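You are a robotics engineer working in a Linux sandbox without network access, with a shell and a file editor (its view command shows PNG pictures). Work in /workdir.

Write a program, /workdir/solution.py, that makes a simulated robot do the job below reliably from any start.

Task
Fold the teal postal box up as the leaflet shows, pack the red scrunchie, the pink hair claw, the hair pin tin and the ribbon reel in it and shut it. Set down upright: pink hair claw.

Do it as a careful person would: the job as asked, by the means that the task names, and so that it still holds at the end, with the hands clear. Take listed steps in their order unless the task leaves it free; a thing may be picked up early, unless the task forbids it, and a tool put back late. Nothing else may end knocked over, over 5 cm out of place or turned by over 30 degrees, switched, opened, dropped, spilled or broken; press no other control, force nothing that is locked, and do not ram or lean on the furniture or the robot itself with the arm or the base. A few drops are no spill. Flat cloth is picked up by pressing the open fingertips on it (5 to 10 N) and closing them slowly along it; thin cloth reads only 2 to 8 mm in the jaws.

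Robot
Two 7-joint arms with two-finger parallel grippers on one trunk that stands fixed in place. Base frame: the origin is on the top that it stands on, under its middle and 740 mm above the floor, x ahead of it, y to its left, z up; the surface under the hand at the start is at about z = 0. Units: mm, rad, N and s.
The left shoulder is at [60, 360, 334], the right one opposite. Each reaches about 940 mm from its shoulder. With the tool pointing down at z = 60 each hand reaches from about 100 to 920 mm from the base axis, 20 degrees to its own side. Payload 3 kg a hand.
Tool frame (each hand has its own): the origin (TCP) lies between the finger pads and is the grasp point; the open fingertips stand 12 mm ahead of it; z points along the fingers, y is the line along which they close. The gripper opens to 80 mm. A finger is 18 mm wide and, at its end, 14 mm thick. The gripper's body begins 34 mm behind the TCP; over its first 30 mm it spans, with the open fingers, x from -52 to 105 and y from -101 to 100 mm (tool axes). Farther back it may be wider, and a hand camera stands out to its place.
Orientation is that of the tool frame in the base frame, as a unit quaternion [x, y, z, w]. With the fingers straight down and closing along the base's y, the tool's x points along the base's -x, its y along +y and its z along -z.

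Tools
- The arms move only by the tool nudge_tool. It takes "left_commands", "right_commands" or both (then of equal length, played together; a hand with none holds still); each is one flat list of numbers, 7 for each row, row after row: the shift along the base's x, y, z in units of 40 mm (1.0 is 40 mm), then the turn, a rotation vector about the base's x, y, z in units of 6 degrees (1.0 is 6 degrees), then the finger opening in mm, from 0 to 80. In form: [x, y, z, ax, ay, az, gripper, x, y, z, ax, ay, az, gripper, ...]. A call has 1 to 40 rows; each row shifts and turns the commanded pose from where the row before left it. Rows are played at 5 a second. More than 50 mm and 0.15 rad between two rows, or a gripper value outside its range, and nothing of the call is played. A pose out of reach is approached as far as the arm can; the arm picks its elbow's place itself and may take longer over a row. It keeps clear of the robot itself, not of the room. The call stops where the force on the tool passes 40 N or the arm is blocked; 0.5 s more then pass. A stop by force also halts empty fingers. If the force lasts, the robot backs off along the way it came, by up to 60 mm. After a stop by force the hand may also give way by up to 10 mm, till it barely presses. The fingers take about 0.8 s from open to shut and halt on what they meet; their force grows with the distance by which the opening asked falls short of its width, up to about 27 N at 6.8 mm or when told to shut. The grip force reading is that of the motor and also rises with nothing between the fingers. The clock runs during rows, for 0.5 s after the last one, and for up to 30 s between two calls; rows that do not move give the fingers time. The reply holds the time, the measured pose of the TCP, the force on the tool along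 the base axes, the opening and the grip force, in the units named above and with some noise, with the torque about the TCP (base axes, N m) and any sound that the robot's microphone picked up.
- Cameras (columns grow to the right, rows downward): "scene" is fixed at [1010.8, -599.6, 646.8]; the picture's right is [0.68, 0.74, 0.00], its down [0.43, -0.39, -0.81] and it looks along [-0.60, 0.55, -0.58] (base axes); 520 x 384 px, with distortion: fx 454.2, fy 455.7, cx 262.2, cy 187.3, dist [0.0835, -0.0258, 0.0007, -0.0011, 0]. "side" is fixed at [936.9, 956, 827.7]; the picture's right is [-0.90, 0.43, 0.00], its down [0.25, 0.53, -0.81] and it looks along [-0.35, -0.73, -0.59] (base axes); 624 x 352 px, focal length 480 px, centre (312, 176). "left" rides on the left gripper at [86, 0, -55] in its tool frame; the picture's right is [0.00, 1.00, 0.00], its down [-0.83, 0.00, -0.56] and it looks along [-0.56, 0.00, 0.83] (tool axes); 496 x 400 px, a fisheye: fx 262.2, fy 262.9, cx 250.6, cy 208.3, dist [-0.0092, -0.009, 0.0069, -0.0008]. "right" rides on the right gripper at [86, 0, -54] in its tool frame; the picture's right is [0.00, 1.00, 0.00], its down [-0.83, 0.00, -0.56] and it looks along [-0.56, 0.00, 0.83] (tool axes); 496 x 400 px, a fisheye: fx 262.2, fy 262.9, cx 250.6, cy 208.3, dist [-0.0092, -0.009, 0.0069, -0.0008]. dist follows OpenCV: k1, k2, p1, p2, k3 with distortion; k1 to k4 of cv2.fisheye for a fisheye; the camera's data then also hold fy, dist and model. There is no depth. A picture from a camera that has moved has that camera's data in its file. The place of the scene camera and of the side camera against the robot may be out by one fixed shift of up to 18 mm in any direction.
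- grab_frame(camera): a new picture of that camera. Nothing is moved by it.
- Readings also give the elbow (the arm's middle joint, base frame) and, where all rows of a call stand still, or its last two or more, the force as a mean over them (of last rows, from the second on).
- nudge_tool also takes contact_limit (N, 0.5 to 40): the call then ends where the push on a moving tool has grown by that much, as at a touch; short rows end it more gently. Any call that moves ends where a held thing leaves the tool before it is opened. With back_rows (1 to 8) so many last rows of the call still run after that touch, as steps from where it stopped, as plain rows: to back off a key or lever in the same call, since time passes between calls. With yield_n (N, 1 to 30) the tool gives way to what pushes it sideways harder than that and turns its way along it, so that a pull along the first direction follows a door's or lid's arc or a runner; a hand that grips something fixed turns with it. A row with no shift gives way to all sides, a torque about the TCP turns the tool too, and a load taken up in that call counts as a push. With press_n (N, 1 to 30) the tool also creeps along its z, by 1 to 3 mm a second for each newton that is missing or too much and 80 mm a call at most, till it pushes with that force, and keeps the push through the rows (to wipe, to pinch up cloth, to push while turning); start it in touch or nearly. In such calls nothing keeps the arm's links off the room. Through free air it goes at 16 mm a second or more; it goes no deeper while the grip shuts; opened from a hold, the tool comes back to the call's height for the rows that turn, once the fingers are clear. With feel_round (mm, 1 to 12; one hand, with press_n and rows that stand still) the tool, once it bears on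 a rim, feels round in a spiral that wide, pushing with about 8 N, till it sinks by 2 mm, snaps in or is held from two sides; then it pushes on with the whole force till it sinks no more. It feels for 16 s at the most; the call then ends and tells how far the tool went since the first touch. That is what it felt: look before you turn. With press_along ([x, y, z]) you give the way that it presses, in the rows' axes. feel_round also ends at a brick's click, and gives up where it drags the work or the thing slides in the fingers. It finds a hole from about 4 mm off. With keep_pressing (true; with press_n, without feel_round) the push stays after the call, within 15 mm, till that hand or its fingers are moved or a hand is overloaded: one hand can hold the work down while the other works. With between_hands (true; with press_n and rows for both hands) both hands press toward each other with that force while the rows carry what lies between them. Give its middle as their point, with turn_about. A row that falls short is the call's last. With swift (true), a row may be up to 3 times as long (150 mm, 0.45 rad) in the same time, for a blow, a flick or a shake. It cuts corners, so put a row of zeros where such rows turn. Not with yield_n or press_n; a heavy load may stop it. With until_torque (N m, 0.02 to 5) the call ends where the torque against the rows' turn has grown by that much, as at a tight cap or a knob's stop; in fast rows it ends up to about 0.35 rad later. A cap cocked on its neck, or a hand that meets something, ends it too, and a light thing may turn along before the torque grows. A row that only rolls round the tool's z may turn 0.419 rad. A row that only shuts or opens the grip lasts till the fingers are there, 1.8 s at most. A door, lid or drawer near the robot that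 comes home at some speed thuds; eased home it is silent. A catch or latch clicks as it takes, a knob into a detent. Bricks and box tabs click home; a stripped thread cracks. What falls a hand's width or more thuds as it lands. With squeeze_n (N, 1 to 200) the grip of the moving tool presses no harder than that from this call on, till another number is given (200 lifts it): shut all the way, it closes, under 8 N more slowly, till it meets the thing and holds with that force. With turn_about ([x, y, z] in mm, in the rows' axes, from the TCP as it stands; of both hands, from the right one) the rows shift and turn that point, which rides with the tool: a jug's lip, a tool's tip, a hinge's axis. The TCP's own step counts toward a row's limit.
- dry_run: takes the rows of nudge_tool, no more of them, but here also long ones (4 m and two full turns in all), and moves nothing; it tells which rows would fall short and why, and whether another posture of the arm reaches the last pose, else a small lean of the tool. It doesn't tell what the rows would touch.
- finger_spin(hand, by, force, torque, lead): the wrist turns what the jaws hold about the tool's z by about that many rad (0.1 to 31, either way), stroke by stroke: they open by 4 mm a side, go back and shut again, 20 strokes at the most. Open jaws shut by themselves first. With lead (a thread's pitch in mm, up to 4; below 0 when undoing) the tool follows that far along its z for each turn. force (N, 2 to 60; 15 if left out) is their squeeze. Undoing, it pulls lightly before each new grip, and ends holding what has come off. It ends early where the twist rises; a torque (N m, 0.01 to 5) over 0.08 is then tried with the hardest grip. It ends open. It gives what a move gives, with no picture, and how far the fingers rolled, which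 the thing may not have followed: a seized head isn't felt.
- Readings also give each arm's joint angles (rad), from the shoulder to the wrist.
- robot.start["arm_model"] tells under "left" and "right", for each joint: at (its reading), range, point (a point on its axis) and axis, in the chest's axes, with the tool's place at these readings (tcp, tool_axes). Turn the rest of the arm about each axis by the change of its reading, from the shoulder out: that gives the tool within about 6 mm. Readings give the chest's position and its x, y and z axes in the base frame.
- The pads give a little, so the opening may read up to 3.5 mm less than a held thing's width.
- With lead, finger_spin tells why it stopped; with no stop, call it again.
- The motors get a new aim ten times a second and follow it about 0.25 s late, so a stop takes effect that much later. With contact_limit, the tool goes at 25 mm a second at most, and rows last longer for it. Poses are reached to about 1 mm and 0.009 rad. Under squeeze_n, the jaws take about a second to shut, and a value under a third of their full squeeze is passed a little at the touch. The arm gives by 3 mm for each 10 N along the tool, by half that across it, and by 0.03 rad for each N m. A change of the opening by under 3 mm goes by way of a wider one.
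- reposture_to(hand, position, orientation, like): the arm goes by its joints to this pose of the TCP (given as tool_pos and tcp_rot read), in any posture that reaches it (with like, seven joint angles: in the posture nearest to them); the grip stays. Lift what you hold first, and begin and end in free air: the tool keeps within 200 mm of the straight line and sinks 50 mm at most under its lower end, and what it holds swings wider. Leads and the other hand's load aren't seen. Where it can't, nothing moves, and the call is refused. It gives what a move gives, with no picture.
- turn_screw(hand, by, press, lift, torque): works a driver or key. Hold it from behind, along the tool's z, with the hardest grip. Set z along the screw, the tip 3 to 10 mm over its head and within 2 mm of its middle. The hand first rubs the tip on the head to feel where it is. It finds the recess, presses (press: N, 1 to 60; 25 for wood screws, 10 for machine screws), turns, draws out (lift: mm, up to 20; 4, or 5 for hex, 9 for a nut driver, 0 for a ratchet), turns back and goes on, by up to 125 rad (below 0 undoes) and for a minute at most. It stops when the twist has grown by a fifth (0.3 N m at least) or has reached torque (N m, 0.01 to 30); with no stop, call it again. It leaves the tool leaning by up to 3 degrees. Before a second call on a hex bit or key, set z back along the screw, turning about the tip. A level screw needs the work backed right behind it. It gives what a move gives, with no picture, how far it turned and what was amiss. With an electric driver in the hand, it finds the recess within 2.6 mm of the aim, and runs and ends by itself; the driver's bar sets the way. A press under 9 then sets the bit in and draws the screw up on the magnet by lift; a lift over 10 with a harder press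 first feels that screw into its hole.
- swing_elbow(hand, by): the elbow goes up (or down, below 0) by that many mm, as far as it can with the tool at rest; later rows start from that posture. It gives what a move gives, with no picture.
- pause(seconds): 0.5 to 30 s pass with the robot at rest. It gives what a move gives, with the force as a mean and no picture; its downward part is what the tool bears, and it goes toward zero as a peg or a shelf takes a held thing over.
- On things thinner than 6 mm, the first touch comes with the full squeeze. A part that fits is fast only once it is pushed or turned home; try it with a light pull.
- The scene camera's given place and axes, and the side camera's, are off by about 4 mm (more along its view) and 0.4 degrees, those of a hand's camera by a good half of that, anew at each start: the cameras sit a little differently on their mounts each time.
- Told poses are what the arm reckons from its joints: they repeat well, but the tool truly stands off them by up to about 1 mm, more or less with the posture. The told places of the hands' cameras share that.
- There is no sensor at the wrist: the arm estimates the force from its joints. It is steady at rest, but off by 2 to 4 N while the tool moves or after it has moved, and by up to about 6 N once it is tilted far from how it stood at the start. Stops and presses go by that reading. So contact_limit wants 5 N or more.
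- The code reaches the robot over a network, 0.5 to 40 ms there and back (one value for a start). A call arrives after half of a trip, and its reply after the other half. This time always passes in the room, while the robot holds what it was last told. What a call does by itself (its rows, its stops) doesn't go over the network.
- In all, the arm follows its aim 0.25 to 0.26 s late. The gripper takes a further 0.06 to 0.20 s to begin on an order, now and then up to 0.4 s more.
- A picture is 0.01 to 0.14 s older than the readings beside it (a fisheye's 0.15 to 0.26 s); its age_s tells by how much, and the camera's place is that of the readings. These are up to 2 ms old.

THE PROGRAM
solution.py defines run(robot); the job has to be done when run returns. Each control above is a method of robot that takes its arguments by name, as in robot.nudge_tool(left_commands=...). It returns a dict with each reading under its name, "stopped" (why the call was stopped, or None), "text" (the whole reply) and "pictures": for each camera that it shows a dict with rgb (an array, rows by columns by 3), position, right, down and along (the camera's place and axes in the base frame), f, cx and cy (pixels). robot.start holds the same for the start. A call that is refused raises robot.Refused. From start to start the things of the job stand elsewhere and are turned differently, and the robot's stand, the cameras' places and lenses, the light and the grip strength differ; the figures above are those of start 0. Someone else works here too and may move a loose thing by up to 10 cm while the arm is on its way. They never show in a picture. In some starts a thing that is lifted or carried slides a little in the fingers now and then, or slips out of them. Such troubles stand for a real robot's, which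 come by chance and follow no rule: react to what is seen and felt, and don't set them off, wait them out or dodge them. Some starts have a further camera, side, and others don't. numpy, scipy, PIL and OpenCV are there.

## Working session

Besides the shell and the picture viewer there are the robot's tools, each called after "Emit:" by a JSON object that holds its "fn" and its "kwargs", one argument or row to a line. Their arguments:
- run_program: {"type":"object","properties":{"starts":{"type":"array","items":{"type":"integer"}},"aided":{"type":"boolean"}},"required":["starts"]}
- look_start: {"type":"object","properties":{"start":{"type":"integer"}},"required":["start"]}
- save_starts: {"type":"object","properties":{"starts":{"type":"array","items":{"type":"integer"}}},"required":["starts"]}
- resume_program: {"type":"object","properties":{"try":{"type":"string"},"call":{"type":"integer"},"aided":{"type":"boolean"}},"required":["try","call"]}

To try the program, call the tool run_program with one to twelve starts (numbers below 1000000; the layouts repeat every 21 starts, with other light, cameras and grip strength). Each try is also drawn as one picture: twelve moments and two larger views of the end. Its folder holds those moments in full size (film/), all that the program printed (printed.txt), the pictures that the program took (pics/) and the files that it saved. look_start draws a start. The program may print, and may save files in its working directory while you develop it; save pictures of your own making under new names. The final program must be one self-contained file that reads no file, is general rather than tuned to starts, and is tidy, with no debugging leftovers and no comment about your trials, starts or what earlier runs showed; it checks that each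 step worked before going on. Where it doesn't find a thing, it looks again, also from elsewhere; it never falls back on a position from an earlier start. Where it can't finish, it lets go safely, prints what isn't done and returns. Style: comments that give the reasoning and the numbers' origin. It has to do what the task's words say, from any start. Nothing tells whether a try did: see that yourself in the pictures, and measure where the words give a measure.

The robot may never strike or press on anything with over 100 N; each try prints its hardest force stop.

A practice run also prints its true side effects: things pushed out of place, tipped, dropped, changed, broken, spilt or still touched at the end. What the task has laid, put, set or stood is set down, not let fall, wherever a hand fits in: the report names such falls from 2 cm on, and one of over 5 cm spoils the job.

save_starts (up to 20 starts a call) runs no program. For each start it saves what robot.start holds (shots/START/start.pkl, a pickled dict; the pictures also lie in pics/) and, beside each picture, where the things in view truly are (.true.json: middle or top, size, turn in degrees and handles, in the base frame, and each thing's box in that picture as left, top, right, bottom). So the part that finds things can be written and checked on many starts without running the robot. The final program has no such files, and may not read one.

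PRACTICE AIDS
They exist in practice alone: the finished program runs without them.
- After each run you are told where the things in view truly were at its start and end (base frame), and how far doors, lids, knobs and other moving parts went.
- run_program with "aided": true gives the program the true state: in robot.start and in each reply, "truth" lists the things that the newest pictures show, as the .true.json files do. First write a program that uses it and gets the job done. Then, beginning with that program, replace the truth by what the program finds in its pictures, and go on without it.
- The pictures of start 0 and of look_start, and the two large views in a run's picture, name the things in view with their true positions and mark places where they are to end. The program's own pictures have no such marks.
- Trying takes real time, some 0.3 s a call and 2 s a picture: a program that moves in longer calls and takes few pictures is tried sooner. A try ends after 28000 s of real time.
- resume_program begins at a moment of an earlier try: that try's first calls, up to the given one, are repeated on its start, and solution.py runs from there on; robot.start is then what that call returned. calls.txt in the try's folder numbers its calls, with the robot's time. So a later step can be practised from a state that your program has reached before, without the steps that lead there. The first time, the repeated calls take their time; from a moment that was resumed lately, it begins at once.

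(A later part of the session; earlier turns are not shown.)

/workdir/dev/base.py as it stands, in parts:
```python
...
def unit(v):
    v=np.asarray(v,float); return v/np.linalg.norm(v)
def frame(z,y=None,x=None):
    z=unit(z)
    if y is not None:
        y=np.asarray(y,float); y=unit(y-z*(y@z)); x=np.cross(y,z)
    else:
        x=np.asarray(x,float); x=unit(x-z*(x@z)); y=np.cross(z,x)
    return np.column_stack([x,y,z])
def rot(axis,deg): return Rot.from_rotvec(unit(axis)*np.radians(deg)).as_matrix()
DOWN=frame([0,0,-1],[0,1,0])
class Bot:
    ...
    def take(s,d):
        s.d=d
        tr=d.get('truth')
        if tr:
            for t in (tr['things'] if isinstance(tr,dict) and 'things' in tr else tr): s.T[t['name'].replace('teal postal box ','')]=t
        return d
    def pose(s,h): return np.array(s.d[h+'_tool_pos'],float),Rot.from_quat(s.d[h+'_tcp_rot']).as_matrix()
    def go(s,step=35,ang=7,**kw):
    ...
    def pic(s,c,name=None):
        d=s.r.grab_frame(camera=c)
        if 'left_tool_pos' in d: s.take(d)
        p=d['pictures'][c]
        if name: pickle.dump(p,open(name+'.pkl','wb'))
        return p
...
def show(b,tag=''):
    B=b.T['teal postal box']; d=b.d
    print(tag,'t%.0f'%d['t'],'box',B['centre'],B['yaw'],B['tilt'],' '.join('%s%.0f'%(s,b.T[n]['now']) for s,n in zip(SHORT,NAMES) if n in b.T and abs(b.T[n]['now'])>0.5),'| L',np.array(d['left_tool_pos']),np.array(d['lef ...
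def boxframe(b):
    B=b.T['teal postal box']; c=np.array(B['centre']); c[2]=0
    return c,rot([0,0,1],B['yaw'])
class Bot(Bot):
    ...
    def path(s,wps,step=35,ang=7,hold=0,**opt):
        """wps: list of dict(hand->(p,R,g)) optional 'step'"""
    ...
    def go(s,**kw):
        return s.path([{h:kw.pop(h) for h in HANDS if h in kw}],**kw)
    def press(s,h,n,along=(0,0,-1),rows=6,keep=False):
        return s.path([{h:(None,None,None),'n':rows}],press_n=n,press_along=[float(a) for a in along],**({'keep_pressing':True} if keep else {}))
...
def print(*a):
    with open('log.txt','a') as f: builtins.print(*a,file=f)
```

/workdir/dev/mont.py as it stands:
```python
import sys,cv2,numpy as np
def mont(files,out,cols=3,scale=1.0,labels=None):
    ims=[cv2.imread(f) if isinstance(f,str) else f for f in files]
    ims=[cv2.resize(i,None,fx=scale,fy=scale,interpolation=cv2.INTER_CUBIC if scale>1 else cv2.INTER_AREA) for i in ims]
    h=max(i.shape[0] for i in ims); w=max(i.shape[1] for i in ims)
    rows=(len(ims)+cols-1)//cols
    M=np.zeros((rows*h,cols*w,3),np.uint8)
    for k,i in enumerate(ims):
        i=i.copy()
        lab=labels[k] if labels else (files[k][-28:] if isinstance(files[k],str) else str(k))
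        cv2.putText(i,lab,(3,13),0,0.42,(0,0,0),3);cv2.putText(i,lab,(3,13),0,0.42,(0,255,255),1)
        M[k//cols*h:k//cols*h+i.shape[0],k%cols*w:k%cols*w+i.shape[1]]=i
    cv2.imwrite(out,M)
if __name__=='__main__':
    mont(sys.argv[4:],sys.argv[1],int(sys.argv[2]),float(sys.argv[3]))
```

```bash
cd /workdir; cat >> dev/base.py <<'E'
def look(cam,tg,xdir,g=80):
    cam=np.array(cam,float); a=unit(np.array(tg)-cam); xx=unit(np.array(xdir)-a*(a@xdir))
    z=0.8263*a+0.5632*xx; x=-0.5632*a+0.8263*xx
    R=frame(z,x=x); return (cam-R@[86,0,-55],R,g)
E
cat > dev/e1.py <<'E'
def run(robot):
    b=Bot(robot)
    P=np.array([450,-470,0.])
    b.go(right=(P+[0,0,100],DOWN,0))
    for ax,angs in (([1,0,0],(0,3,6,10,15,22,-3,-6,-10,-15,-22)),([0,1,0],(0,5,10,20,30,45,55,-5,-10,-20))):
        for a in angs:
            R=rot(ax,a)@DOWN
            low=-min((R@[x,y,12])[2] for x in(-9,9) for y in(-14,14))
            b.path([dict(right=(P+[0,0,24],R,0)),dict(right=(P+[0,0,low+1],R,0))])
            d=b.press('right',6,rows=10); p,R=b.pose('right')
            print(ax,a,'dir',np.round(R.T@[0,0,-1],3).tolist(),'h',p[2],'box %.1f'%-min((R@[x,y,12])[2] for x in(-9,9) for y in(-14,14)),d['right_force'][2],d['right_grip_width'])
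    b.go(right=([480,-200,250],rot([0,0,1],90)@DOWN,80))
    b.go(left=([480,100,250],DOWN,10))
    b.go(left=([480,0,250],rot([1,0,0],-70)@rot([0,0,1],-90)@DOWN,10),hold=3); pl,Rl=b.pose('left')
    tip=pl+Rl@[0,0,12]
    cam=tip+Rl@[-45,0,0]
    R=rot([1,0,0],-20)@rot([0,0,1],-90)@DOWN
    b.go(right=([480,-200,330],DOWN,80)); b.go(right=([480,-200,330],R,80))
    b.go(right=(cam-R@[86,0,-55],R,80),hold=3); b.pic('right','f0'); pickle.dump(b.pose('left'),open('p0.pkl','wb'))
    b.pic('scene')
E
cat dev/base.py dev/e1.py > solution.py
```

```text
(no output)
```

Emit:
{"fn": "run_program", "kwargs": {
  "starts": [24],
  "aided": true
}}

```text
start 24: the program ran to its end; ended at 95 s after 51 calls; force stops 0; side effects: none; picture: runs/008_start24/film.png
truly, at the start (base frame, mm): teal postal box middle [458.0, 33.0, 2.0], turned -3.0 degrees; red scrunchie middle [471.0, -222.0, 14.0], its own corners [[495.0, -237.0, 14.0], [489.0, -201.0, 13.0], [445.0, -207.0, 13.0], [449.0, -241.0, 14.0]], 72% lying open; teal postal box inside top [459.0, 35.0, 3.0], turned -3.0 degrees; pink hair claw middle [478.0, -304.0, 19.0], turned 95.0 degrees; hair pin tin middle [388.0, -312.0, 14.0], turned 95.0 degrees; ribbon reel middle [381.0, -231.0, 15.0], turned 95.0 degrees; teal postal box right side middle [574.0, 27.0, 2.0], turned to 0.0 degrees (shut 90.0, open 0.0); teal postal box front wall middle [452.0, -88.0, 2.0], turned to -0.0 degrees (shut 90.0, open 0.0); teal postal box back wall middle [465.0, 154.0, 2.0], turned to -0.0 degrees (shut 90.0, open 0.0); teal postal box wall top middle [450.0, -116.0, 2.0], turned to -0.0 degrees (shut 90.0, open 0.0); teal postal box right front ear middle [567.0, -96.0, 2.0], turned to -0.0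 degrees (shut 90.0, open 0.0); teal postal box left side middle [342.0, 40.0, 2.0], turned to 0.0 degrees (shut 90.0, open 0.0); teal postal box right back ear middle [581.0, 147.0, 2.0], turned to 0.0 degrees (shut 90.0, open 0.0); teal postal box inner wall middle [448.0, -143.0, 2.0], turned to 0.0 degrees (shut 90.0, open 0.0); teal postal box left front ear middle [336.0, -82.0, 2.0], turned to -0.0 degrees (shut 90.0, open 0.0); box leaflet middle [195.0, 17.0, 133.0], turned 92.0 degrees
truly, at the end (base frame, mm): teal postal box middle [458.0, 33.0, 2.0], turned -3.0 degrees; red scrunchie middle [471.0, -222.0, 14.0], its own corners [[495.0, -237.0, 14.0], [489.0, -201.0, 13.0], [445.0, -207.0, 13.0], [449.0, -241.0, 14.0]], 72% lying open; teal postal box inside top [459.0, 35.0, 3.0], turned -3.0 degrees; pink hair claw middle [478.0, -304.0, 19.0], turned 95.0 degrees; hair pin tin middle [388.0, -312.0, 14.0], turned 95.0 degrees; ribbon reel middle [381.0, -231.0, 15.0], turned 95.0 degrees; teal postal box front wall middle [452.0, -88.0, 2.0], turned to -0.0 degrees (shut 90.0, open 0.0); teal postal box right side middle [574.0, 27.0, 2.0], turned to 0.0 degrees (shut 90.0, open 0.0); teal postal box wall top middle [450.0, -116.0, 2.0], turned to -0.0 degrees (shut 90.0, open 0.0); teal postal box right front ear middle [567.0, -96.0, 2.0], turned to -0.0 degrees (shut 90.0, open 0.0); teal postal box left side middle [342.0, 40.0, 2.0], turned to 0.0 degrees (shut 90.0, open 0.0); teal postal box inner wall middle [448.0, -143.0, 2.0], turned to 0.0 degrees (shut 90.0, open 0.0); teal postal box back wall middle [465.0, 154.0, 2.0], turned to -0.0 degrees (shut 90.0, open 0.0); teal postal box left front ear middle [336.0, -82.0, 2.0], turned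 to -0.0 degrees (shut 90.0, open 0.0); teal postal box right back ear middle [581.0, 147.0, 2.0], turned to 0.0 degrees (shut 90.0, open 0.0); teal postal box left back ear middle [350.0, 160.0, 2.0], turned to 0.0 degrees (shut 90.0, open 0.0)
truly, parts that move: teal postal box right side turns from 90 (shut) to 0 (open) degrees: 0 at the start, 0 to 0 on the way, 0 at the end; teal postal box front wall turns from 90 (shut) to 0 (open) degrees: -0 at the start, -0 to -0 on the way, -0 at the end; teal postal box back wall turns from 90 (shut) to 0 (open) degrees: -0 at the start, -0 to -0 on the way, -0 at the end; teal postal box wall top turns from 90 (shut) to 0 (open) degrees: -0 at the start, -0 to -0 on the way, -0 at the end; teal postal box right front ear turns from 90 (shut) to 0 (open) degrees: -0 at the start, -0 to -0 on the way, -0 at the end; teal postal box left side turns from 90 (shut) to 0 (open) degrees: 0 at the start, 0 to 0 on the way, 0 at the end; teal postal box right back ear turns from 90 (shut) to 0 (open) degrees: 0 at the start, 0 to 0 on the way, 0 at the end; teal postal box inner wall turns from 90 (shut) to 0 (open) degrees: 0 at the start, 0 to 0 on the way, 0 at the end
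```

```bash
cd /workdir; dev/log | grep -v '^right\|^chest' | cut -c1-150; d=$(ls -d /workdir/runs/* | tail -1); python3 dev/mont.py tmp/a.png 2 1.5 $(ls $d/pics/*.png | tail -2)
```

```text
[1, 0, 0] 0 dir [-0.002, 0.002, 1.0] h 11.8 box 12.0 6.1 0.0
[1, 0, 0] 3 dir [0.004, -0.052, 0.999] h 12.5 box 12.7 7.1 0.0
[1, 0, 0] 6 dir [-0.002, -0.104, 0.995] h 13.0 box 13.4 5.9 0.0
[1, 0, 0] 10 dir [-0.002, -0.173, 0.985] h 13.9 box 14.3 5.1 0.0
[1, 0, 0] 15 dir [0.003, -0.258, 0.966] h 14.7 box 15.2 7.4 0.0
[1, 0, 0] 22 dir [-0.001, -0.381, 0.925] h 16.4 box 16.4 6.2 0.0
[1, 0, 0] -3 dir [-0.002, 0.048, 0.999] h 12.3 box 12.7 6.0 0.0
[1, 0, 0] -6 dir [0.006, 0.108, 0.994] h 13.1 box 13.5 8.3 0.0
[1, 0, 0] -10 dir [-0.004, 0.171, 0.985] h 13.7 box 14.3 4.3 0.0
[1, 0, 0] -15 dir [0.004, 0.264, 0.965] h 15.0 box 15.3 6.1 0.0
[1, 0, 0] -22 dir [-0.004, 0.369, 0.929] h 15.8 box 16.4 5.7 0.0
[0, 1, 0] 0 dir [-0.002, 0.004, 1.0] h 11.4 box 12.1 7.8 0.0
[0, 1, 0] 5 dir [-0.078, 0.0, 0.997] h 12.6 box 12.7 5.7 0.0
[0, 1, 0] 10 dir [-0.183, 0.002, 0.983] h 13.3 box 13.5 6.0 0.0
[0, 1, 0] 20 dir [-0.341, 0.001, 0.94] h 14.4 box 14.4 6.2 0.0
[0, 1, 0] 30 dir [-0.497, -0.001, 0.868] h 14.8 box 14.9 6.8 0.0
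[0, 1, 0] 45 dir [-0.707, -0.003, 0.707] h 15.0 box 14.9 3.1 0.0
[0, 1, 0] 55 dir [-0.817, -0.002, 0.577] h 16.4 box 14.3 4.6 0.0
[0, 1, 0] -5 dir [0.084, -0.0, 0.996] h 12.4 box 12.7 5.7 0.0
[0, 1, 0] -10 dir [0.167, -0.002, 0.986] h 12.9 box 13.4 5.3 0.0
[0, 1, 0] -20 dir [0.347, 0.006, 0.938] h 13.8 box 14.5 6.5 0.0
```

View /workdir/tmp/a.png

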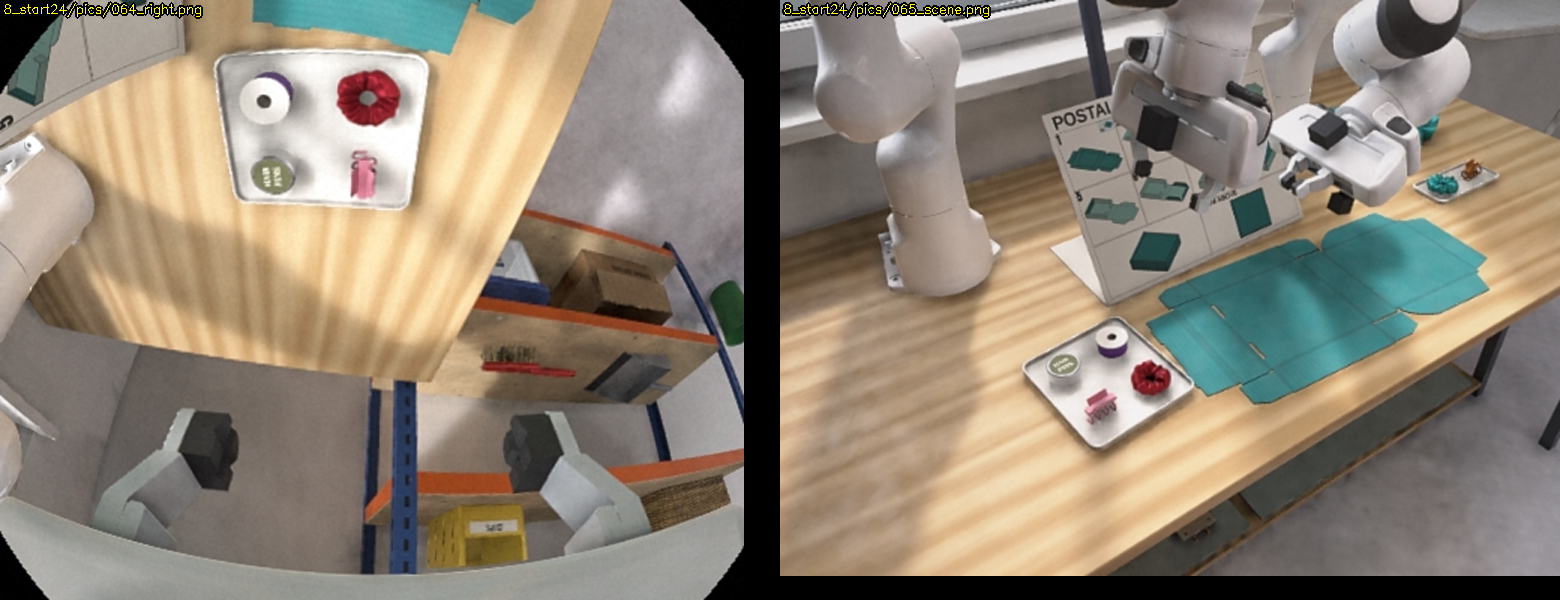

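```bash
cd /workdir; cat > dev/e1.py <<'E'
def run(robot):
    b=Bot(robot)
    c,B=boxframe(b); B=rot([0,0,1],-3.3)
    W=lambda *p: c+B@np.array(p,float)
    b.go(left=(W(30,100,330),rot([0,1,0],34)@DOWN,0)); b.pic('left')
    RL=B@rot([0,0,1],-90)@DOWN
    g=70
    PAD=lambda u,z,R=RL:(W(u,60,z)-R@[0,g/2,12],R,g)
    b.go(left=PAD(148,200))
    RR=B@rot([1,0,0],35)@rot([0,0,1],90)@DOWN
    b.go(right=(W(20,-60,150),RR,50)); b.go(right=(W(20,-60,22),RR,50))
    b.press('right',25,keep=True); show(b,'hold')
    for N in (5,8,12,16):
        b.go(left=PAD(146,20)); b.go(left=PAD(146,1))
        b.press('left',3); show(b,'table'); p,R=b.cmd['left']; b.go(left=(p+[0,0,0.4],R,g))
        d=b.press('left',N,B@[-1,0,0],rows=8); show(b,'edge')
        for a in range(3):
            p,R=b.cmd['left']
            d=b.go(step=3,left=(p+[0,0,6]+B@[-a-0.5,0,0],R,g),press_n=N,press_along=list(B@[-1,0,0])); show(b,a)
            if b.T['right side']['now']<2: break
        else: break
    for u,z in ((148,20),(148,1),(135,1),(145,1),(120,1),(145,1),(120,2),(115,15),(145,15),(115,15),(110,30),(140,30),(105,35),(135,35),(93,35),(125,35),(80,35),(115,35),(70,35),(105,35),(60,30),(105,35)):
        d=b.go(step=6,left=PAD(u,z),hold=1);show(b,(u,z))
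    d=b.take(robot.pause(seconds=20)); show(b,u)
    b.pic('side');b.pic('left')
E
cat dev/base.py dev/e1.py > solution.py
```

```text
(no output)
```

Emit:
{"fn": "run_program", "kwargs": {
  "starts": [3],
  "aided": true
}}

```text
start 3: the program ran to its end; ended at 101 s after 55 calls; force stops 4, the hardest at 40 N; side effects: post box is still touched; picture: runs/009_start3/film.png
truly, at the start (base frame, mm): teal postal box middle [458.0, 33.0, 2.0], turned -3.0 degrees; red scrunchie middle [471.0, -222.0, 14.0], its own corners [[495.0, -237.0, 14.0], [489.0, -201.0, 13.0], [445.0, -207.0, 13.0], [449.0, -241.0, 14.0]], 72% lying open; teal postal box inside top [459.0, 35.0, 3.0], turned -3.0 degrees; pink hair claw middle [478.0, -304.0, 19.0], turned 95.0 degrees; hair pin tin middle [388.0, -312.0, 14.0], turned 95.0 degrees; ribbon reel middle [381.0, -231.0, 15.0], turned 95.0 degrees; teal postal box right side middle [574.0, 27.0, 2.0], turned to 0.0 degrees (shut 90.0, open 0.0); teal postal box right back ear middle [581.0, 147.0, 2.0], turned to 0.0 degrees (shut 90.0, open 0.0); teal postal box right front ear middle [567.0, -96.0, 2.0], turned to -0.0 degrees (shut 90.0, open 0.0); order tray middle [429.0, -267.0, 6.0], turned 95.0 degrees; teal postal box back wall middle [465.0, 154.0, 2.0], turned to -0.0 degrees (shut 90.0, open 0.0); teal postal box front wall middle [452.0, -88.0, 2.0], turned to -0.0 degrees (shut 90.0, open 0.0); teal postal box wall top middle [450.0, -116.0, 2.0], turned to -0.0 degrees (shut 90.0, open 0.0); teal postal box right lid wing middle [578.0, 267.0, 2.0], turned to 0.0 degrees (shut 90.0, open 0.0); teal postal box inner wall middle [448.0, -143.0, 2.0], turned to 0.0 degrees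 (shut 90.0, open 0.0); teal postal box lid middle [472.0, 270.0, 2.0], turned to 0.0 degrees (shut 90.0, open 0.0)
truly, at the end (base frame, mm): teal postal box middle [436.0, 33.0, 2.0], turned -3.0 degrees; red scrunchie middle [471.0, -222.0, 14.0], its own corners [[495.0, -237.0, 14.0], [489.0, -201.0, 13.0], [445.0, -207.0, 13.0], [449.0, -241.0, 14.0]], 72% lying open; teal postal box inside top [436.0, 35.0, 3.0], turned -3.0 degrees; pink hair claw middle [478.0, -304.0, 19.0], turned 95.0 degrees; hair pin tin middle [388.0, -312.0, 14.0], turned 95.0 degrees; ribbon reel middle [381.0, -231.0, 15.0], turned 95.0 degrees; teal postal box front wall middle [431.0, -88.0, 2.0], turned to 0.0 degrees (shut 90.0, open 0.0); teal postal box right back ear middle [557.0, 148.0, 2.0], turned to 0.3 degrees (shut 90.0, open 0.0); teal postal box right side middle [552.0, 28.0, 2.0], turned to 0.0 degrees (shut 90.0, open 0.0); teal postal box right front ear middle [547.0, -95.0, 2.0], turned to 0.0 degrees (shut 90.0, open 0.0); teal postal box wall top middle [430.0, -116.0, 2.0], turned to -0.0 degrees (shut 90.0, open 0.0); teal postal box back wall middle [442.0, 154.0, 2.0], turned to 0.0 degrees (shut 90.0, open 0.0); teal postal box inner wall middle [428.0, -144.0, 2.0], turned to -0.0 degrees (shut 90.0, open 0.0); teal postal box left side middle [320.0, 38.0, 2.0], turned to 0.1 degrees (shut 90.0, open 0.0); teal postal box left front ear middle [315.0, -84.0, 2.0], turned to 0.0 degrees (shut 90.0, open 0.0); teal postal box right lid wing middle [553.0, 268.0, 2.0], turned to 0.0 degrees (shut 90.0, open 0.0)
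truly, parts that move: teal postal box right side turns from 90 (shut) to 0 (open) degrees: 0 at the start, 0 to 0.2 on the way, 0 at the end; teal postal box right back ear turns from 90 (shut) to 0 (open) degrees: 0 at the start, 0 to 0.4 on the way, 0.3 at the end; teal postal box right front ear turns from 90 (shut) to 0 (open) degrees: -0 at the start, -0 to -0 on the way, 0 at the end; teal postal box back wall turns from 90 (shut) to 0 (open) degrees: -0 at the start, -0 to 0.1 on the way, 0 at the end; teal postal box front wall turns from 90 (shut) to 0 (open) degrees: -0 at the start, -0 to 0.1 on the way, 0 at the end; teal postal box wall top turns from 90 (shut) to 0 (open) degrees: -0 at the start, -0 to -0 on the way, -0 at the end; teal postal box right lid wing turns from 90 (shut) to 0 (open) degrees: 0 at the start, 0 to 0 on the way, 0 at the end; teal postal box inner wall turns from 90 (shut) to 0 (open) degrees: 0 at the start, 0 to 0 on the way, -0 at the end
```

```bash
cd /workdir; dev/log | grep -v '^right\|^chest' | sed 's/ R \[.*//'
```

```text
STOP stopped in row 3 (right hand): the force on the tool passed its limit at 40 N (the readings are from after the stop); the commanded pose is now the measured one
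hold t11 box [458.0, 33.0, 2.0] -3.0 0  | L [574.6  85.9 212.1] [-0.7 -2.   2. ]
STOP stopped in row 1 (left hand): the force on the tool passed its limit at 40 N (the readings are from after the stop); the commanded pose is now the measured one
table t15 box [458.0, 33.0, 2.0] -3.0 0  | L [572.5  86.   15.2] [ 0.2 -2.6  3.2]
edge t18 box [458.0, 33.0, 2.0] -3.0 0  | L [567.   86.3  15.7] [ 1.8 -2.7  0.1]
0 t19 box [458.0, 33.0, 2.0] -3.0 0  | L [565.3  86.2  21.2] [ 1.7 -2.6 -0.8]
STOP stopped in row 1 (left hand): the force on the tool passed its limit at 40 N (the readings are from after the stop); the commanded pose is now the measured one
table t22 box [458.0, 33.0, 2.0] -3.0 0  | L [571.8  86.8  15.3] [ 3.1 -2.1  3. ]
edge t25 box [457.0, 33.0, 2.0] -3.0 0  | L [561.1  87.4  15.5] [ 2.7 -2.5 -0.2]
0 t26 box [458.0, 33.0, 2.0] -3.0 0  | L [558.1  87.1  21.2] [-0.1 -1.8 -1.3]
table t30 box [458.0, 33.0, 2.0] -3.0 0  | L [571.8  87.4  15.4] [ 1.4 -1.3  2.2]
edge t32 box [458.0, 33.0, 2.0] -3.0 0  | L [552.7  88.4  16. ] [ 1.8 -2.  -0.5]
0 t34 box [458.0, 33.0, 2.0] -3.0 0  | L [545.5  88.3  21.9] [ 1.2 -1.5 -1.5]
STOP stopped in row 1 (left hand): the force on the tool passed its limit at 40 N (the readings are from after the stop); the commanded pose is now the measured one
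table t37 box [458.0, 33.0, 2.0] -3.0 0  | L [572.6  86.5  15.2] [ 0.2 -2.7  3.8]
edge t40 box [454.0, 33.0, 2.0] -3.0 0  | L [544.2  88.3  15.5] [ 3.  -2.8  2.1]
0 t41 box [454.0, 33.0, 2.0] -3.0 0  | L [534.3  88.8  21.2] [ 2.1 -1.2  0. ]
(148, 20) t43 box [454.0, 33.0, 2.0] -3.0 0  | L [574.6  86.5  31.4] [-1.3 -0.4  0.3]
(148, 1) t45 box [454.0, 33.0, 2.0] -3.0 0  | L [574.7  86.8  15.3] [-0.4 -0.2  8.5]
(135, 1) t46 box [447.0, 33.0, 2.0] -3.0 0  | L [563.1  86.6  15.3] [ 4.1 -0.4  6.4]
(145, 1) t47 box [453.0, 32.0, 2.0] -3.0 0  | L [570.5  85.8  15.1] [-4.  -3.4  7.6]
(120, 1) t49 box [438.0, 33.0, 2.0] -3.0 0  | L [548.   87.8  15.2] [4.9 0.  6.7]
(145, 1) t50 box [455.0, 32.0, 2.0] -3.0 0  | L [570.6  86.6  14.9] [-4.6 -3.1  7.6]
(120, 2) t52 box [439.0, 33.0, 2.0] -3.0 0  | L [547.2  88.   15.2] [ 2.9 -1.8  5.4]
(115, 15) t54 box [436.0, 33.0, 2.0] -3.0 0  | L [541.5  89.2  26.7] [ 0.9 -1.1 -1.4]
(145, 15) t55 box [436.0, 33.0, 2.0] -3.0 0  | L [571.4  87.1  26.4] [ 0.1 -2.2  0.3]
(115, 15) t57 box [436.0, 33.0, 2.0] -3.0 0  | L [541.6  88.   26.6] [ 2.1 -3.4  2.5]
(110, 30) t58 box [436.0, 33.0, 2.0] -3.0 0  | L [536.3  88.6  41.8] [ 1.5 -2.2 -0.7]
(140, 30) t60 box [436.0, 33.0, 2.0] -3.0 0  | L [566.3  87.   41.8] [-0.3 -1.3  1.6]
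(105, 35) t62 box [436.0, 33.0, 2.0] -3.0 0  | L [531.6  89.3  46.1] [ 1.2 -1.9  0.5]
(135, 35) t64 box [436.0, 33.0, 2.0] -3.0 0  | L [560.9  87.7  46.8] [-2.7 -1.8  0.2]
(93, 35) t66 box [436.0, 33.0, 2.0] -3.0 0  | L [519.8  89.7  46.6] [ 1.3 -1.8  0.4]
(125, 35) t68 box [436.0, 33.0, 2.0] -3.0 0  | L [551.   87.5  46. ] [-0.4 -2.6  1.5]
(80, 35) t70 box [436.0, 33.0, 2.0] -3.0 0  | L [506.2  90.1  46.2] [ 1.6 -3.1 -0.7]
(115, 35) t72 box [436.0, 33.0, 2.0] -3.0 0  | L [541.2  88.7  46.3] [-0.3 -1.5  2.1]
(70, 35) t74 box [436.0, 33.0, 2.0] -3.0 0  | L [496.7  91.   46.2] [ 0.7 -2.6  0.8]
(105, 35) t76 box [436.0, 33.0, 2.0] -3.0 0  | L [531.4  89.   46.3] [-0.1 -2.   0.8]
(60, 30) t78 box [436.0, 33.0, 2.0] -3.0 0  | L [486.7  91.8  41.2] [ 0.4 -1.4 -0.4]
(105, 35) t81 box [436.0, 33.0, 2.0] -3.0 0  | L [531.4  89.3  46.2] [-0.7 -1.7 -0.5]
105 t101 box [436.0, 33.0, 2.0] -3.0 0  | L [531.3  89.3  46.2] [ 1.  -0.7 -0.7]
```

```bash
cd /workdir; cat > dev/e1.py <<'E'
def run(robot):
    b=Bot(robot)
    c,B=boxframe(b); B=rot([0,0,1],-3.3)
    W=lambda *p: c+B@np.array(p,float)
    b.go(left=(W(30,100,330),rot([0,1,0],34)@DOWN,0)); b.pic('left')
    RA=B@rot([0,0,1],-90)@DOWN; RC=B@rot([0,1,0],4)@rot([0,0,1],-90)@DOWN; RB=B@DOWN
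    V={'back':lambda u,z:(W(u,60,z)-RA@[0,-14,12],RA,0),'pad':lambda u,z:(W(u,60,z+1)-RC@[0,39,12],RC,78),'side':lambda u,z:(W(u,60,z)-RB@[9,0,12],RB,0)}
    b.go(left=V['back'](148,200))
    RR=B@rot([1,0,0],35)@rot([0,0,1],90)@DOWN
    b.go(right=(W(0,-70,150),RR,70)); b.go(right=(W(0,-70,20),RR,70))
    b.press('right',8);b.press('right',22,keep=True); show(b,'hold')
    for N in (6,12):
      for k,PAD in V.items():
        print(k,N)
        b.go(left=PAD(145,20)); b.go(left=PAD(145,1.5))
        b.press('left',4); show(b,'table'); p,R=b.cmd['left']; b.go(left=(p+[0,0,0.4],R,None))
        d=b.press('left',N,B@[-1,0,0],rows=8); show(b,'edge')
        for a in range(2):
            p,R=b.cmd['left']
            d=b.go(step=2,left=(p+[0,0,4]+B@[-0.3-0.3*a,0,0],R,None),press_n=N,press_along=list(B@[-1,0,0])); show(b,a)
        if N==12 and k=='side': break
        p,R=b.cmd['left']; b.go(left=(p+B@[5,0,0],R,None)); show(b,'let go')
    for a in range(3):
        p,R=b.cmd['left']
        d=b.go(step=2,left=(p+[0,0,5]+B@[-1.2-0.8*a,0,0],R,None),press_n=8,press_along=list(B@[-1,0,0])); show(b,a)
    for u,z in ((148,20),(148,1),(135,1),(145,1),(125,1),(145,1),(115,5),(145,10),(105,25),(135,25),(93,30),(125,30),(80,35),(115,35),(70,35),(105,35),(60,30),(105,35)):
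        d=b.go(step=6,left=PAD(u,z),hold=1);show(b,(u,z))
    d=b.take(robot.pause(seconds=20)); show(b,u)
    b.pic('side');b.pic('left')
E
cat dev/base.py dev/e1.py > solution.py
```

```text
(no output)
```

Emit:
{"fn": "run_program", "kwargs": {
  "starts": [3],
  "aided": true
}}

```text
start 3: the program ran to its end; ended at 134 s after 78 calls; force stops 3, the hardest at 40 N; side effects: none; picture: runs/010_start3/film.png
truly, at the start (base frame, mm): teal postal box middle [458.0, 33.0, 2.0], turned -3.0 degrees; red scrunchie middle [471.0, -222.0, 14.0], its own corners [[495.0, -237.0, 14.0], [489.0, -201.0, 13.0], [445.0, -207.0, 13.0], [449.0, -241.0, 14.0]], 72% lying open; teal postal box inside top [459.0, 35.0, 3.0], turned -3.0 degrees; pink hair claw middle [478.0, -304.0, 19.0], turned 95.0 degrees; hair pin tin middle [388.0, -312.0, 14.0], turned 95.0 degrees; ribbon reel middle [381.0, -231.0, 15.0], turned 95.0 degrees; teal postal box right side middle [574.0, 27.0, 2.0], turned to 0.0 degrees (shut 90.0, open 0.0); teal postal box right back ear middle [581.0, 147.0, 2.0], turned to 0.0 degrees (shut 90.0, open 0.0); teal postal box right front ear middle [567.0, -96.0, 2.0], turned to -0.0 degrees (shut 90.0, open 0.0); order tray middle [429.0, -267.0, 6.0], turned 95.0 degrees; teal postal box back wall middle [465.0, 154.0, 2.0], turned to -0.0 degrees (shut 90.0, open 0.0); teal postal box front wall middle [452.0, -88.0, 2.0], turned to -0.0 degrees (shut 90.0, open 0.0); teal postal box wall top middle [450.0, -116.0, 2.0], turned to -0.0 degrees (shut 90.0, open 0.0); teal postal box right lid wing middle [578.0, 267.0, 2.0], turned to 0.0 degrees (shut 90.0, open 0.0); teal postal box inner wall middle [448.0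, -143.0, 2.0], turned to 0.0 degrees (shut 90.0, open 0.0); teal postal box lid middle [472.0, 270.0, 2.0], turned to 0.0 degrees (shut 90.0, open 0.0)
truly, at the end (base frame, mm): teal postal box middle [442.0, 33.0, 2.0], turned 0.0 degrees; red scrunchie middle [471.0, -222.0, 14.0], its own corners [[495.0, -237.0, 14.0], [489.0, -201.0, 13.0], [445.0, -207.0, 13.0], [449.0, -241.0, 14.0]], 72% lying open; teal postal box inside top [442.0, 34.0, 3.0], turned 0.0 degrees; pink hair claw middle [478.0, -304.0, 19.0], turned 95.0 degrees; hair pin tin middle [388.0, -312.0, 14.0], turned 95.0 degrees; ribbon reel middle [381.0, -231.0, 15.0], turned 95.0 degrees; teal postal box front wall middle [442.0, -89.0, 2.0], turned to 0.0 degrees (shut 90.0, open 0.0); teal postal box right side middle [559.0, 32.0, 2.0], turned to -0.0 degrees (shut 90.0, open 0.0); teal postal box right back ear middle [559.0, 153.0, 2.0], turned to 0.0 degrees (shut 90.0, open 0.0); teal postal box wall top middle [442.0, -117.0, 2.0], turned to -0.0 degrees (shut 90.0, open 0.0); teal postal box inner wall middle [442.0, -144.0, 2.0], turned to 0.0 degrees (shut 90.0, open 0.0); teal postal box right front ear middle [558.0, -91.0, 2.0], turned to 0.0 degrees (shut 90.0, open 0.0); teal postal box left front ear middle [326.0, -89.0, 2.0], turned to 0.4 degrees (shut 90.0, open 0.0); teal postal box left side middle [326.0, 33.0, 2.0], turned to 0.1 degrees (shut 90.0, open 0.0); teal postal box back wall middle [443.0, 154.0, 2.0], turned to -0.0 degrees (shut 90.0, open 0.0); teal postal box right lid wing middle [550.0, 273.0, 2.0], turned to 0.1 degrees (shut 90.0, open 0.0)
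truly, parts that move: teal postal box right side turns from 90 (shut) to 0 (open) degrees: 0 at the start, 0 to 8.7 on the way, -0 at the end; teal postal box right back ear turns from 90 (shut) to 0 (open) degrees: 0 at the start, 0 to 0 on the way, 0 at the end; teal postal box right front ear turns from 90 (shut) to 0 (open) degrees: -0 at the start, -0 to -0 on the way, 0 at the end; teal postal box back wall turns from 90 (shut) to 0 (open) degrees: -0 at the start, -0 to -0 on the way, -0 at the end; teal postal box front wall turns from 90 (shut) to 0 (open) degrees: -0 at the start, -0 to -0 on the way, 0 at the end; teal postal box wall top turns from 90 (shut) to 0 (open) degrees: -0 at the start, -0 to -0 on the way, -0 at the end; teal postal box right lid wing turns from 90 (shut) to 0 (open) degrees: 0 at the start, 0 to 0.1 on the way, 0.1 at the end; teal postal box inner wall turns from 90 (shut) to 0 (open) degrees: 0 at the start, 0 to 0 on the way, 0 at the end
```

```bash
cd /workdir; dev/log | grep -v '^right\|^chest' | sed 's/ R \[.*//; s/\.0,/,/g' | cut -c1-110
```

```text
hold t13 box [459, 33, 2.0] -3.0 0  | L [622.4  82.8 212.7] [-0.9 -2.   0.8]
back 6
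table t17 box [459, 33, 2.0] -3.0 0  | L [619.8  83.3  12.4] [ 1.7 -2.3  2.2]
edge t20 box [459, 33, 2.0] -3.0 0 RS1 | L [615.1  84.1  13.4] [ 6.  -2.  -0.8]
0 t21 box [458, 33, 2.0] -3.0 0 RS4 | L [614.7  84.2  16.3] [ 6.1 -1.4 -3.1]
1 t22 box [458, 33, 2.0] -3.0 0 RS8 | L [614.6  84.1  19.4] [ 5.2 -1.4 -3.9]
let go t23 box [458, 33, 2.0] -3.0 0  | L [618.3  82.9  20.3] [-2.  -2.7  0.3]
pad 6
table t26 box [459, 33, 2.0] -3.0 0  | L [567.5  86.   16.2] [-1.9 -3.1  3.6]
edge t29 box [459, 33, 2.0] -3.0 0  | L [563.6  86.2  17.4] [ 6.8 -2.   0.9]
0 t30 box [459, 33, 2.0] -3.0 0  | L [560.8  86.8  20.5] [ 1.4 -0.9 -1.4]
1 t32 box [459, 33, 2.0] -3.0 0  | L [557.3  86.7  24.1] [ 0.4 -2.2 -1.2]
let go t32 box [459, 33, 2.0] -3.0 0  | L [562.6  86.7  23.4] [-0.5 -2.1  0.5]
side 6
table t38 box [459, 34, 2.0] -3.0 0  | L [615.9  83.9  12.5] [-0.1 -2.8  3.2]
edge t41 box [459, 34, 2.0] -3.0 0  | L [610.9  84.2  12.5] [ 5.8 -2.2  2.2]
0 t42 box [459, 34, 2.0] -3.0 0 RS2 | L [610.8  84.4  14.5] [ 5.2 -2.4 -0.6]
1 t43 box [459, 34, 2.0] -3.0 0 RS6 | L [610.4  84.7  19.4] [ 4.9 -1.6 -1.4]
let go t44 box [459, 34, 2.0] -3.0 0 RS1 | L [614.1  83.6  19.8] [ 0.7 -1.9 -0.1]
back 12
table t49 box [459, 34, 2.0] -3.0 0 RS1 | L [619.8  82.3  12.6] [-0.9 -0.5  4.1]
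edge t52 box [458, 34, 2.0] -3.0 0 RS1 | L [613.9  83.9  13.1] [10.8 -0.9 -0.1]
0 t53 box [458, 34, 2.0] -3.0 0 RS5 | L [612.9  84.5  16.5] [ 9.7  0.2 -2.6]
1 t54 box [457, 34, 2.0] -2.0 0 RS9 | L [611.1  84.8  19.4] [11.2 -0.2 -2.9]
let go t55 box [457, 34, 2.0] -2.0 0 RS6 | L [613.1  83.4  18.6] [ 3.3 -0.9 -2. ]
pad 12
STOP stopped in row 2 (right hand): the force on the tool passed its limit at 40 N (the readings are from afte
table t58 box [450, 32, 2.0] 0.0 0  | L [569.8  87.5  15.8] [-1.2 -0.4  4.6]
edge t61 box [450, 32, 2.0] 0.0 0  | L [555.7  88.5  15.6] [4.5 0.7 3.4]
0 t62 box [446, 32, 2.0] 0.0 0  | L [548.9  88.8  18.9] [1.5 0.5 2. ]
1 t64 box [446, 32, 2.0] 0.0 0  | L [539.5  89.3  22.4] [-0.6 -2.   0.5]
let go t64 box [446, 32, 2.0] 0.0 0  | L [544.6  89.2  22.7] [-1.5 -1.4  1.7]
side 12
STOP stopped in row 1 (left hand): the force on the tool passed its limit at 40 N (the readings are from after
table t70 box [446, 32, 2.0] 0.0 0  | L [613.7  83.9  12.5] [-0.5 -1.3  3.5]
edge t73 box [446, 32, 2.0] 0.0 0  | L [599.4  85.   12.7] [ 3.7 -2.4  4.4]
0 t74 box [443, 33, 2.0] 0.0 0  | L [592.8  85.3  15.7] [-0.1 -3.2  0.3]
1 t75 box [442, 33, 2.0] 0.0 0  | L [580.9  85.5  19.2] [ 2.3 -0.7  0. ]
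0 t76 box [442, 33, 2.0] 0.0 0  | L [576.   85.8  24.8] [ 1.8 -2.1  0.6]
1 t78 box [442, 33, 2.0] 0.0 0  | L [571.4  86.1  30. ] [ 2.1 -2.8  0. ]
2 t79 box [442, 33, 2.0] 0.0 0  | L [565.6  86.4  35.3] [-0.3 -1.9 -0.7]
(148, 20) t81 box [442, 33, 2.0] 0.0 0  | L [617.7  83.9  30.8] [ 0.5 -2.1  1.9]
(148, 1) t83 box [442, 33, 2.0] 0.0 0  | L [617.8  83.9  12.7] [ 0.  -1.8  2.8]
(135, 1) t84 box [442, 33, 2.0] 0.0 0  | L [604.8  84.3  12.6] [ 3.  -1.1  0.6]
(145, 1) t85 box [442, 33, 2.0] 0.0 0  | L [615.   84.3  12.4] [-0.3 -1.4  1.2]
(125, 1) t87 box [442, 33, 2.0] 0.0 0  | L [594.9  85.1  12.5] [ 3.  -3.1  1.3]
STOP stopped in row 5 (left hand): the force on the tool passed its limit at 40 N (the readings are from after
(145, 1) t88 box [442, 33, 2.0] 0.0 0  | L [611.3  85.1  12.5] [-1.2 -1.1  0.1]
(115, 5) t90 box [442, 33, 2.0] 0.0 0  | L [585.1  85.3  17.2] [ 1.7 -3.4 -0.2]
(145, 10) t92 box [442, 33, 2.0] 0.0 0  | L [614.6  84.   21.7] [-1.  -2.7  0.1]
(105, 25) t94 box [442, 33, 2.0] 0.0 0  | L [575.4  85.8  37.4] [ 1.1 -1.6 -0.4]
(135, 25) t96 box [442, 33, 2.0] 0.0 0  | L [605.1  84.   37.1] [-1.5 -0.7  0.1]
(93, 30) t98 box [442, 33, 2.0] 0.0 0  | L [563.9  86.5  41.7] [ 2.6 -0.9  1.3]
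(125, 30) t100 box [442, 33, 2.0] 0.0 0  | L [595.2  85.1  42.1] [-2.  -2.   1.6]
(80, 35) t102 box [442, 33, 2.0] 0.0 0  | L [550.3  87.1  46.6] [ 1.2 -3.   0.3]
(115, 35) t104 box [442, 33, 2.0] 0.0 0  | L [585.6  85.4  46.5] [ 0.1 -1.4  1.6]
(70, 35) t106 box [442, 33, 2.0] 0.0 0  | L [540.9  88.   46.6] [ 3.  -0.7  1.1]
(105, 35) t108 box [442, 33, 2.0] 0.0 0  | L [575.7  86.5  46.6] [-1.7 -1.4  1.2]
(60, 30) t111 box [442, 33, 2.0] 0.0 0  | L [530.8  88.1  42. ] [ 1.1 -2.9 -0.5]
(105, 35) t113 box [442, 33, 2.0] 0.0 0  | L [575.6  86.2  46.3] [-0.8 -3.3  0.7]
105 t134 box [442, 33, 2.0] 0.0 0  | L [575.6  86.1  46.4] [-1.3 -3.3  1.1]
```

```bash
cd /workdir; cat > dev/e1.py <<'E'
def run(robot):
    b=Bot(robot)
    c,B=boxframe(b); B=rot([0,0,1],-3.3)
    W=lambda *p: c+B@np.array(p,float)
    b.go(left=(W(30,100,330),rot([0,1,0],34)@DOWN,0)); b.pic('left')
    RA=B@rot([0,0,1],-90)@DOWN
    PAD=lambda u,z,R=RA:(W(u,40,z)-R@[0,-14,12],R,0)
    b.go(left=PAD(148,200))
    RR=B@rot([1,0,0],42)@rot([0,0,1],90)@DOWN
    b.go(right=(W(0,-75,150),RR,70)); b.go(right=(W(0,-75,20),RR,70))
    b.press('right',8);b.press('right',20,keep=True); show(b,'hold')
    N=6
    b.go(left=PAD(145,20)); b.go(left=PAD(145,1.5))
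    b.press('left',4); show(b,'table'); p,R=b.cmd['left']; b.go(left=(p+[0,0,0.2],R,None))
    d=b.press('left',N,B@[-1,0,0],rows=8); show(b,'edge')
    E=lambda a: B@np.array([np.cos(np.radians(a)),0,np.sin(np.radians(a))])
    for a in range(0,50,10):
        p,R=b.cmd['left']
        d=b.go(step=3,left=(p+50*(E(a+10)-E(a)),R,None),press_n=N,press_along=list(-E(a+5))); show(b,a)
    p,R=b.cmd['left']; b.go(left=(p+[10,0,10],R,None)); show(b,'off')
    b.go(left=PAD(150,30))
    for u,z in ((148,1),(120,1),(145,1),(108,10),(140,10),(94,25),(135,25),(80,35),(125,35),(70,33),(120,35),(60,28),(105,35)):
        R=RA if u>90 else B@rot([0,1,0],20)@B.T@RA
        d=b.go(step=6,left=PAD(u,z),hold=1);show(b,(u,z))
    d=b.take(robot.pause(seconds=20)); show(b,u)
    d=b.take(robot.pause(seconds=30)); show(b,u)
    b.pic('side');b.pic('left')
E
cat dev/base.py dev/e1.py > solution.py
```

```text
(no output)
```

Emit:
{"fn": "run_program", "kwargs": {
  "starts": [3],
  "aided": true
}}

```text
start 3: the program ran to its end; ended at 108 s after 36 calls; force stops 0; side effects: post box inner is still touched; picture: runs/011_start3/film.png
truly, at the start (base frame, mm): teal postal box middle [458.0, 33.0, 2.0], turned -3.0 degrees; red scrunchie middle [471.0, -222.0, 14.0], its own corners [[495.0, -237.0, 14.0], [489.0, -201.0, 13.0], [445.0, -207.0, 13.0], [449.0, -241.0, 14.0]], 72% lying open; teal postal box inside top [459.0, 35.0, 3.0], turned -3.0 degrees; pink hair claw middle [478.0, -304.0, 19.0], turned 95.0 degrees; hair pin tin middle [388.0, -312.0, 14.0], turned 95.0 degrees; ribbon reel middle [381.0, -231.0, 15.0], turned 95.0 degrees; teal postal box right side middle [574.0, 27.0, 2.0], turned to 0.0 degrees (shut 90.0, open 0.0);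 teal postal box right back ear middle [581.0, 147.0, 2.0], turned to 0.0 degrees (shut 90.0, open 0.0); teal postal box right front ear middle [567.0, -96.0, 2.0], turned to -0.0 degrees (shut 90.0, open 0.0); order tray middle [429.0, -267.0, 6.0], turned 95.0 degrees; teal postal box back wall middle [465.0, 154.0, 2.0], turned to -0.0 degrees (shut 90.0, open 0.0); teal postal box front wall middle [452.0, -88.0, 2.0], turned to -0.0 degrees (shut 90.0, open 0.0); teal postal box wall top middle [450.0, -116.0, 2.0], turned to -0.0 degrees (shut 90.0, open 0.0); teal postal box right lid wing middle [578.0, 267.0, 2.0], turned to 0.0 degrees (shut 90.0, open 0.0); teal postal box inner wall middle [448.0, -143.0, 2.0], turned to 0.0 degrees (shut 90.0, open 0.0); teal postal box lid middle [472.0, 270.0, 2.0], turned to 0.0 degrees (shut 90.0, open 0.0)
truly, at the end (base frame, mm): teal postal box middle [440.0, 32.0, 2.0], turned 2.0 degrees; red scrunchie middle [471.0, -222.0, 14.0], its own corners [[495.0, -237.0, 14.0], [489.0, -201.0, 13.0], [445.0, -207.0, 13.0], [449.0, -241.0, 14.0]], 72% lying open; teal postal box inside top [440.0, 33.0, 3.0], turned 2.0 degrees; pink hair claw middle [478.0, -304.0, 19.0], turned 95.0 degrees; hair pin tin middle [388.0, -312.0, 14.0], turned 95.0 degrees; ribbon reel middle [381.0, -231.0, 15.0], turned 95.0 degrees; teal postal box front wall middle [445.0, -90.0, 2.0], turned to -0.3 degrees (shut 90.0, open 0.0); teal postal box right side middle [556.0, 36.0, 2.0], turned to 0.0 degrees (shut 90.0, open 0.0); teal postal box wall top middle [446.0, -117.0, 2.0], turned to -0.1 degrees (shut 90.0, open 0.0); teal postal box inner wall middle [447.0, -145.0, 2.0], turned to 0.4 degrees (shut 90.0, open 0.0); teal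 postal box right back ear middle [551.0, 157.0, 2.0], turned to 0.0 degrees (shut 90.0, open 0.0); teal postal box right front ear middle [561.0, -86.0, 2.0], turned to 0.9 degrees (shut 90.0, open 0.0); teal postal box left front ear middle [329.0, -95.0, 2.0], turned to 0.8 degrees (shut 90.0, open 0.0); teal postal box left side middle [324.0, 27.0, 2.0], turned to -0.0 degrees (shut 90.0, open 0.0); teal postal box back wall middle [435.0, 153.0, 2.0], turned to -0.1 degrees (shut 90.0, open 0.0); teal postal box right lid wing middle [537.0, 276.0, 2.0], turned to -0.0 degrees (shut 90.0, open 0.0)
truly, parts that move: teal postal box right side turns from 90 (shut) to 0 (open) degrees: 0 at the start, -0.2 to 13.1 on the way, 0 at the end; teal postal box right back ear turns from 90 (shut) to 0 (open) degrees: 0 at the start, 0 to 0 on the way, 0 at the end; teal postal box right front ear turns from 90 (shut) to 0 (open) degrees: -0 at the start, -0 to 7.1 on the way, 0.9 at the end; teal postal box back wall turns from 90 (shut) to 0 (open) degrees: -0 at the start, -2.3 to -0 on the way, -0.1 at the end; teal postal box front wall turns from 90 (shut) to 0 (open) degrees: -0 at the start, -0.4 to 8 on the way, -0.3 at the end; teal postal box wall top turns from 90 (shut) to 0 (open) degrees: -0 at the start, -0.2 to 1.3 on the way, -0.1 at the end; teal postal box right lid wing turns from 90 (shut) to 0 (open) degrees: 0 at the start, 0 to 0 on the way, -0 at the end; teal postal box inner wall turns from 90 (shut) to 0 (open) degrees: 0 at the start, 0 to 1.7 on the way, 0.4 at the end
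```

```bash
cd /workdir; dev/log | grep -v '^right\|^chest' | sed 's/ R \[.*//; s/\.0,/,/g' | cut -c1-110
```

```text
hold t13 box [459, 33, 2.0] -3.0 0  | L [623.1  63.5 212.6] [-0.3 -2.5  0.5]
table t17 box [459, 33, 2.0] -3.0 0  | L [619.3  63.8  13.7] [ 1.5 -2.3  1.9]
edge t20 box [458, 33, 2.0] -3.0 0  | L [613.7  64.   14.2] [ 5.  -1.2  0.5]
0 t21 box [457, 33, 7.0] -3.0 2 RS2 WT1 IW1 BW-2 | L [612.4  64.3  22.3] [ 5.5 -0.9 -2.8]
10 t22 box [456, 32, 11.0] -2.0 4 RS5 LFE1 RFE1 FW1 WT1 IW2 BW-2 | L [610.4  64.3  30.5] [ 4.1 -0.1 -3. ]
20 t23 box [453, 32, 13.0] -2.0 6 RS9 LFE3 RFE3 FW3 WT1 IW1 BW-2 | L [606.1  65.9  37. ] [ 6.6  0.7 -1.9]
30 t25 box [448, 32, 16.0] 0.0 8 RS12 LFE6 RFE5 FW6 WT1 IW1 BW-2 | L [600.   67.8  43.9] [ 8.5  1.  -1.7]
40 t26 box [443, 31, 19.0] 1.0 10 RS13 LFE8 RFE7 FW8 WT1 BW-2 | L [593.9  69.   49.6] [10.1  2.2 -0.1]
off t27 box [443, 32, 2.0] 1.0 0 LFE1 RFE1 | L [600.9  65.   59.5] [-1.6 -2.8  0.9]
(148, 1) t29 box [443, 32, 2.0] 1.0 0 LFE1 RFE1 | L [618.6  59.7  13.3] [ 2.  -1.4  0.9]
(120, 1) t31 box [440, 32, 2.0] 2.0 0 LFE1 RFE1 | L [592.7  62.3  13.4] [4.4 1.  1. ]
(145, 1) t32 box [440, 32, 2.0] 2.0 0 LFE1 RFE1 | L [615.6  59.7  13.1] [ 0.8 -2.2  0.6]
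(108, 10) t35 box [440, 32, 2.0] 2.0 0 LFE1 RFE1 | L [579.2  62.3  22.3] [ 2.2 -3.7 -0.2]
(140, 10) t36 box [440, 32, 2.0] 2.0 0 LFE1 RFE1 | L [610.3  59.4  22.7] [-0.6 -2.4  0. ]
(94, 25) t39 box [440, 32, 2.0] 2.0 0 LFE1 RFE1 | L [564.6  62.8  37.8] [-0.1 -1.2  0. ]
(135, 25) t41 box [440, 32, 2.0] 2.0 0 LFE1 RFE1 | L [605.   60.1  37.2] [ 0.4 -1.4  0.5]
(80, 35) t44 box [440, 32, 2.0] 2.0 0 LFE1 RFE1 | L [550.5  63.6  48.1] [ 1.8 -3.1 -0.3]
(125, 35) t46 box [440, 32, 2.0] 2.0 0 LFE1 RFE1 | L [595.   61.5  48. ] [-1.2 -0.4 -0.3]
(70, 33) t49 box [440, 32, 2.0] 2.0 0 LFE1 RFE1 | L [540.1  64.3  45.6] [ 1.8 -0.1 -1.3]
(120, 35) t51 box [440, 32, 2.0] 2.0 0 LFE1 RFE1 | L [589.6  61.7  47.5] [ 1.6 -1.5  1.3]
(60, 28) t54 box [440, 32, 2.0] 2.0 0 LFE1 RFE1 | L [529.7  64.5  40.7] [ 2.8 -1.5  0. ]
(105, 35) t57 box [440, 32, 2.0] 2.0 0 LFE1 RFE1 | L [574.7  62.1  48.2] [ 0.8 -3.1  1.5]
105 t77 box [440, 32, 2.0] 2.0 0 LFE1 RFE1 | L [574.7  62.1  48.2] [ 0.1 -3.   3.3]
105 t108 box [440, 32, 2.0] 2.0 0 LFE1 RFE1 | L [574.7  62.1  48.2] [ 0.7 -0.8  0.5]
```

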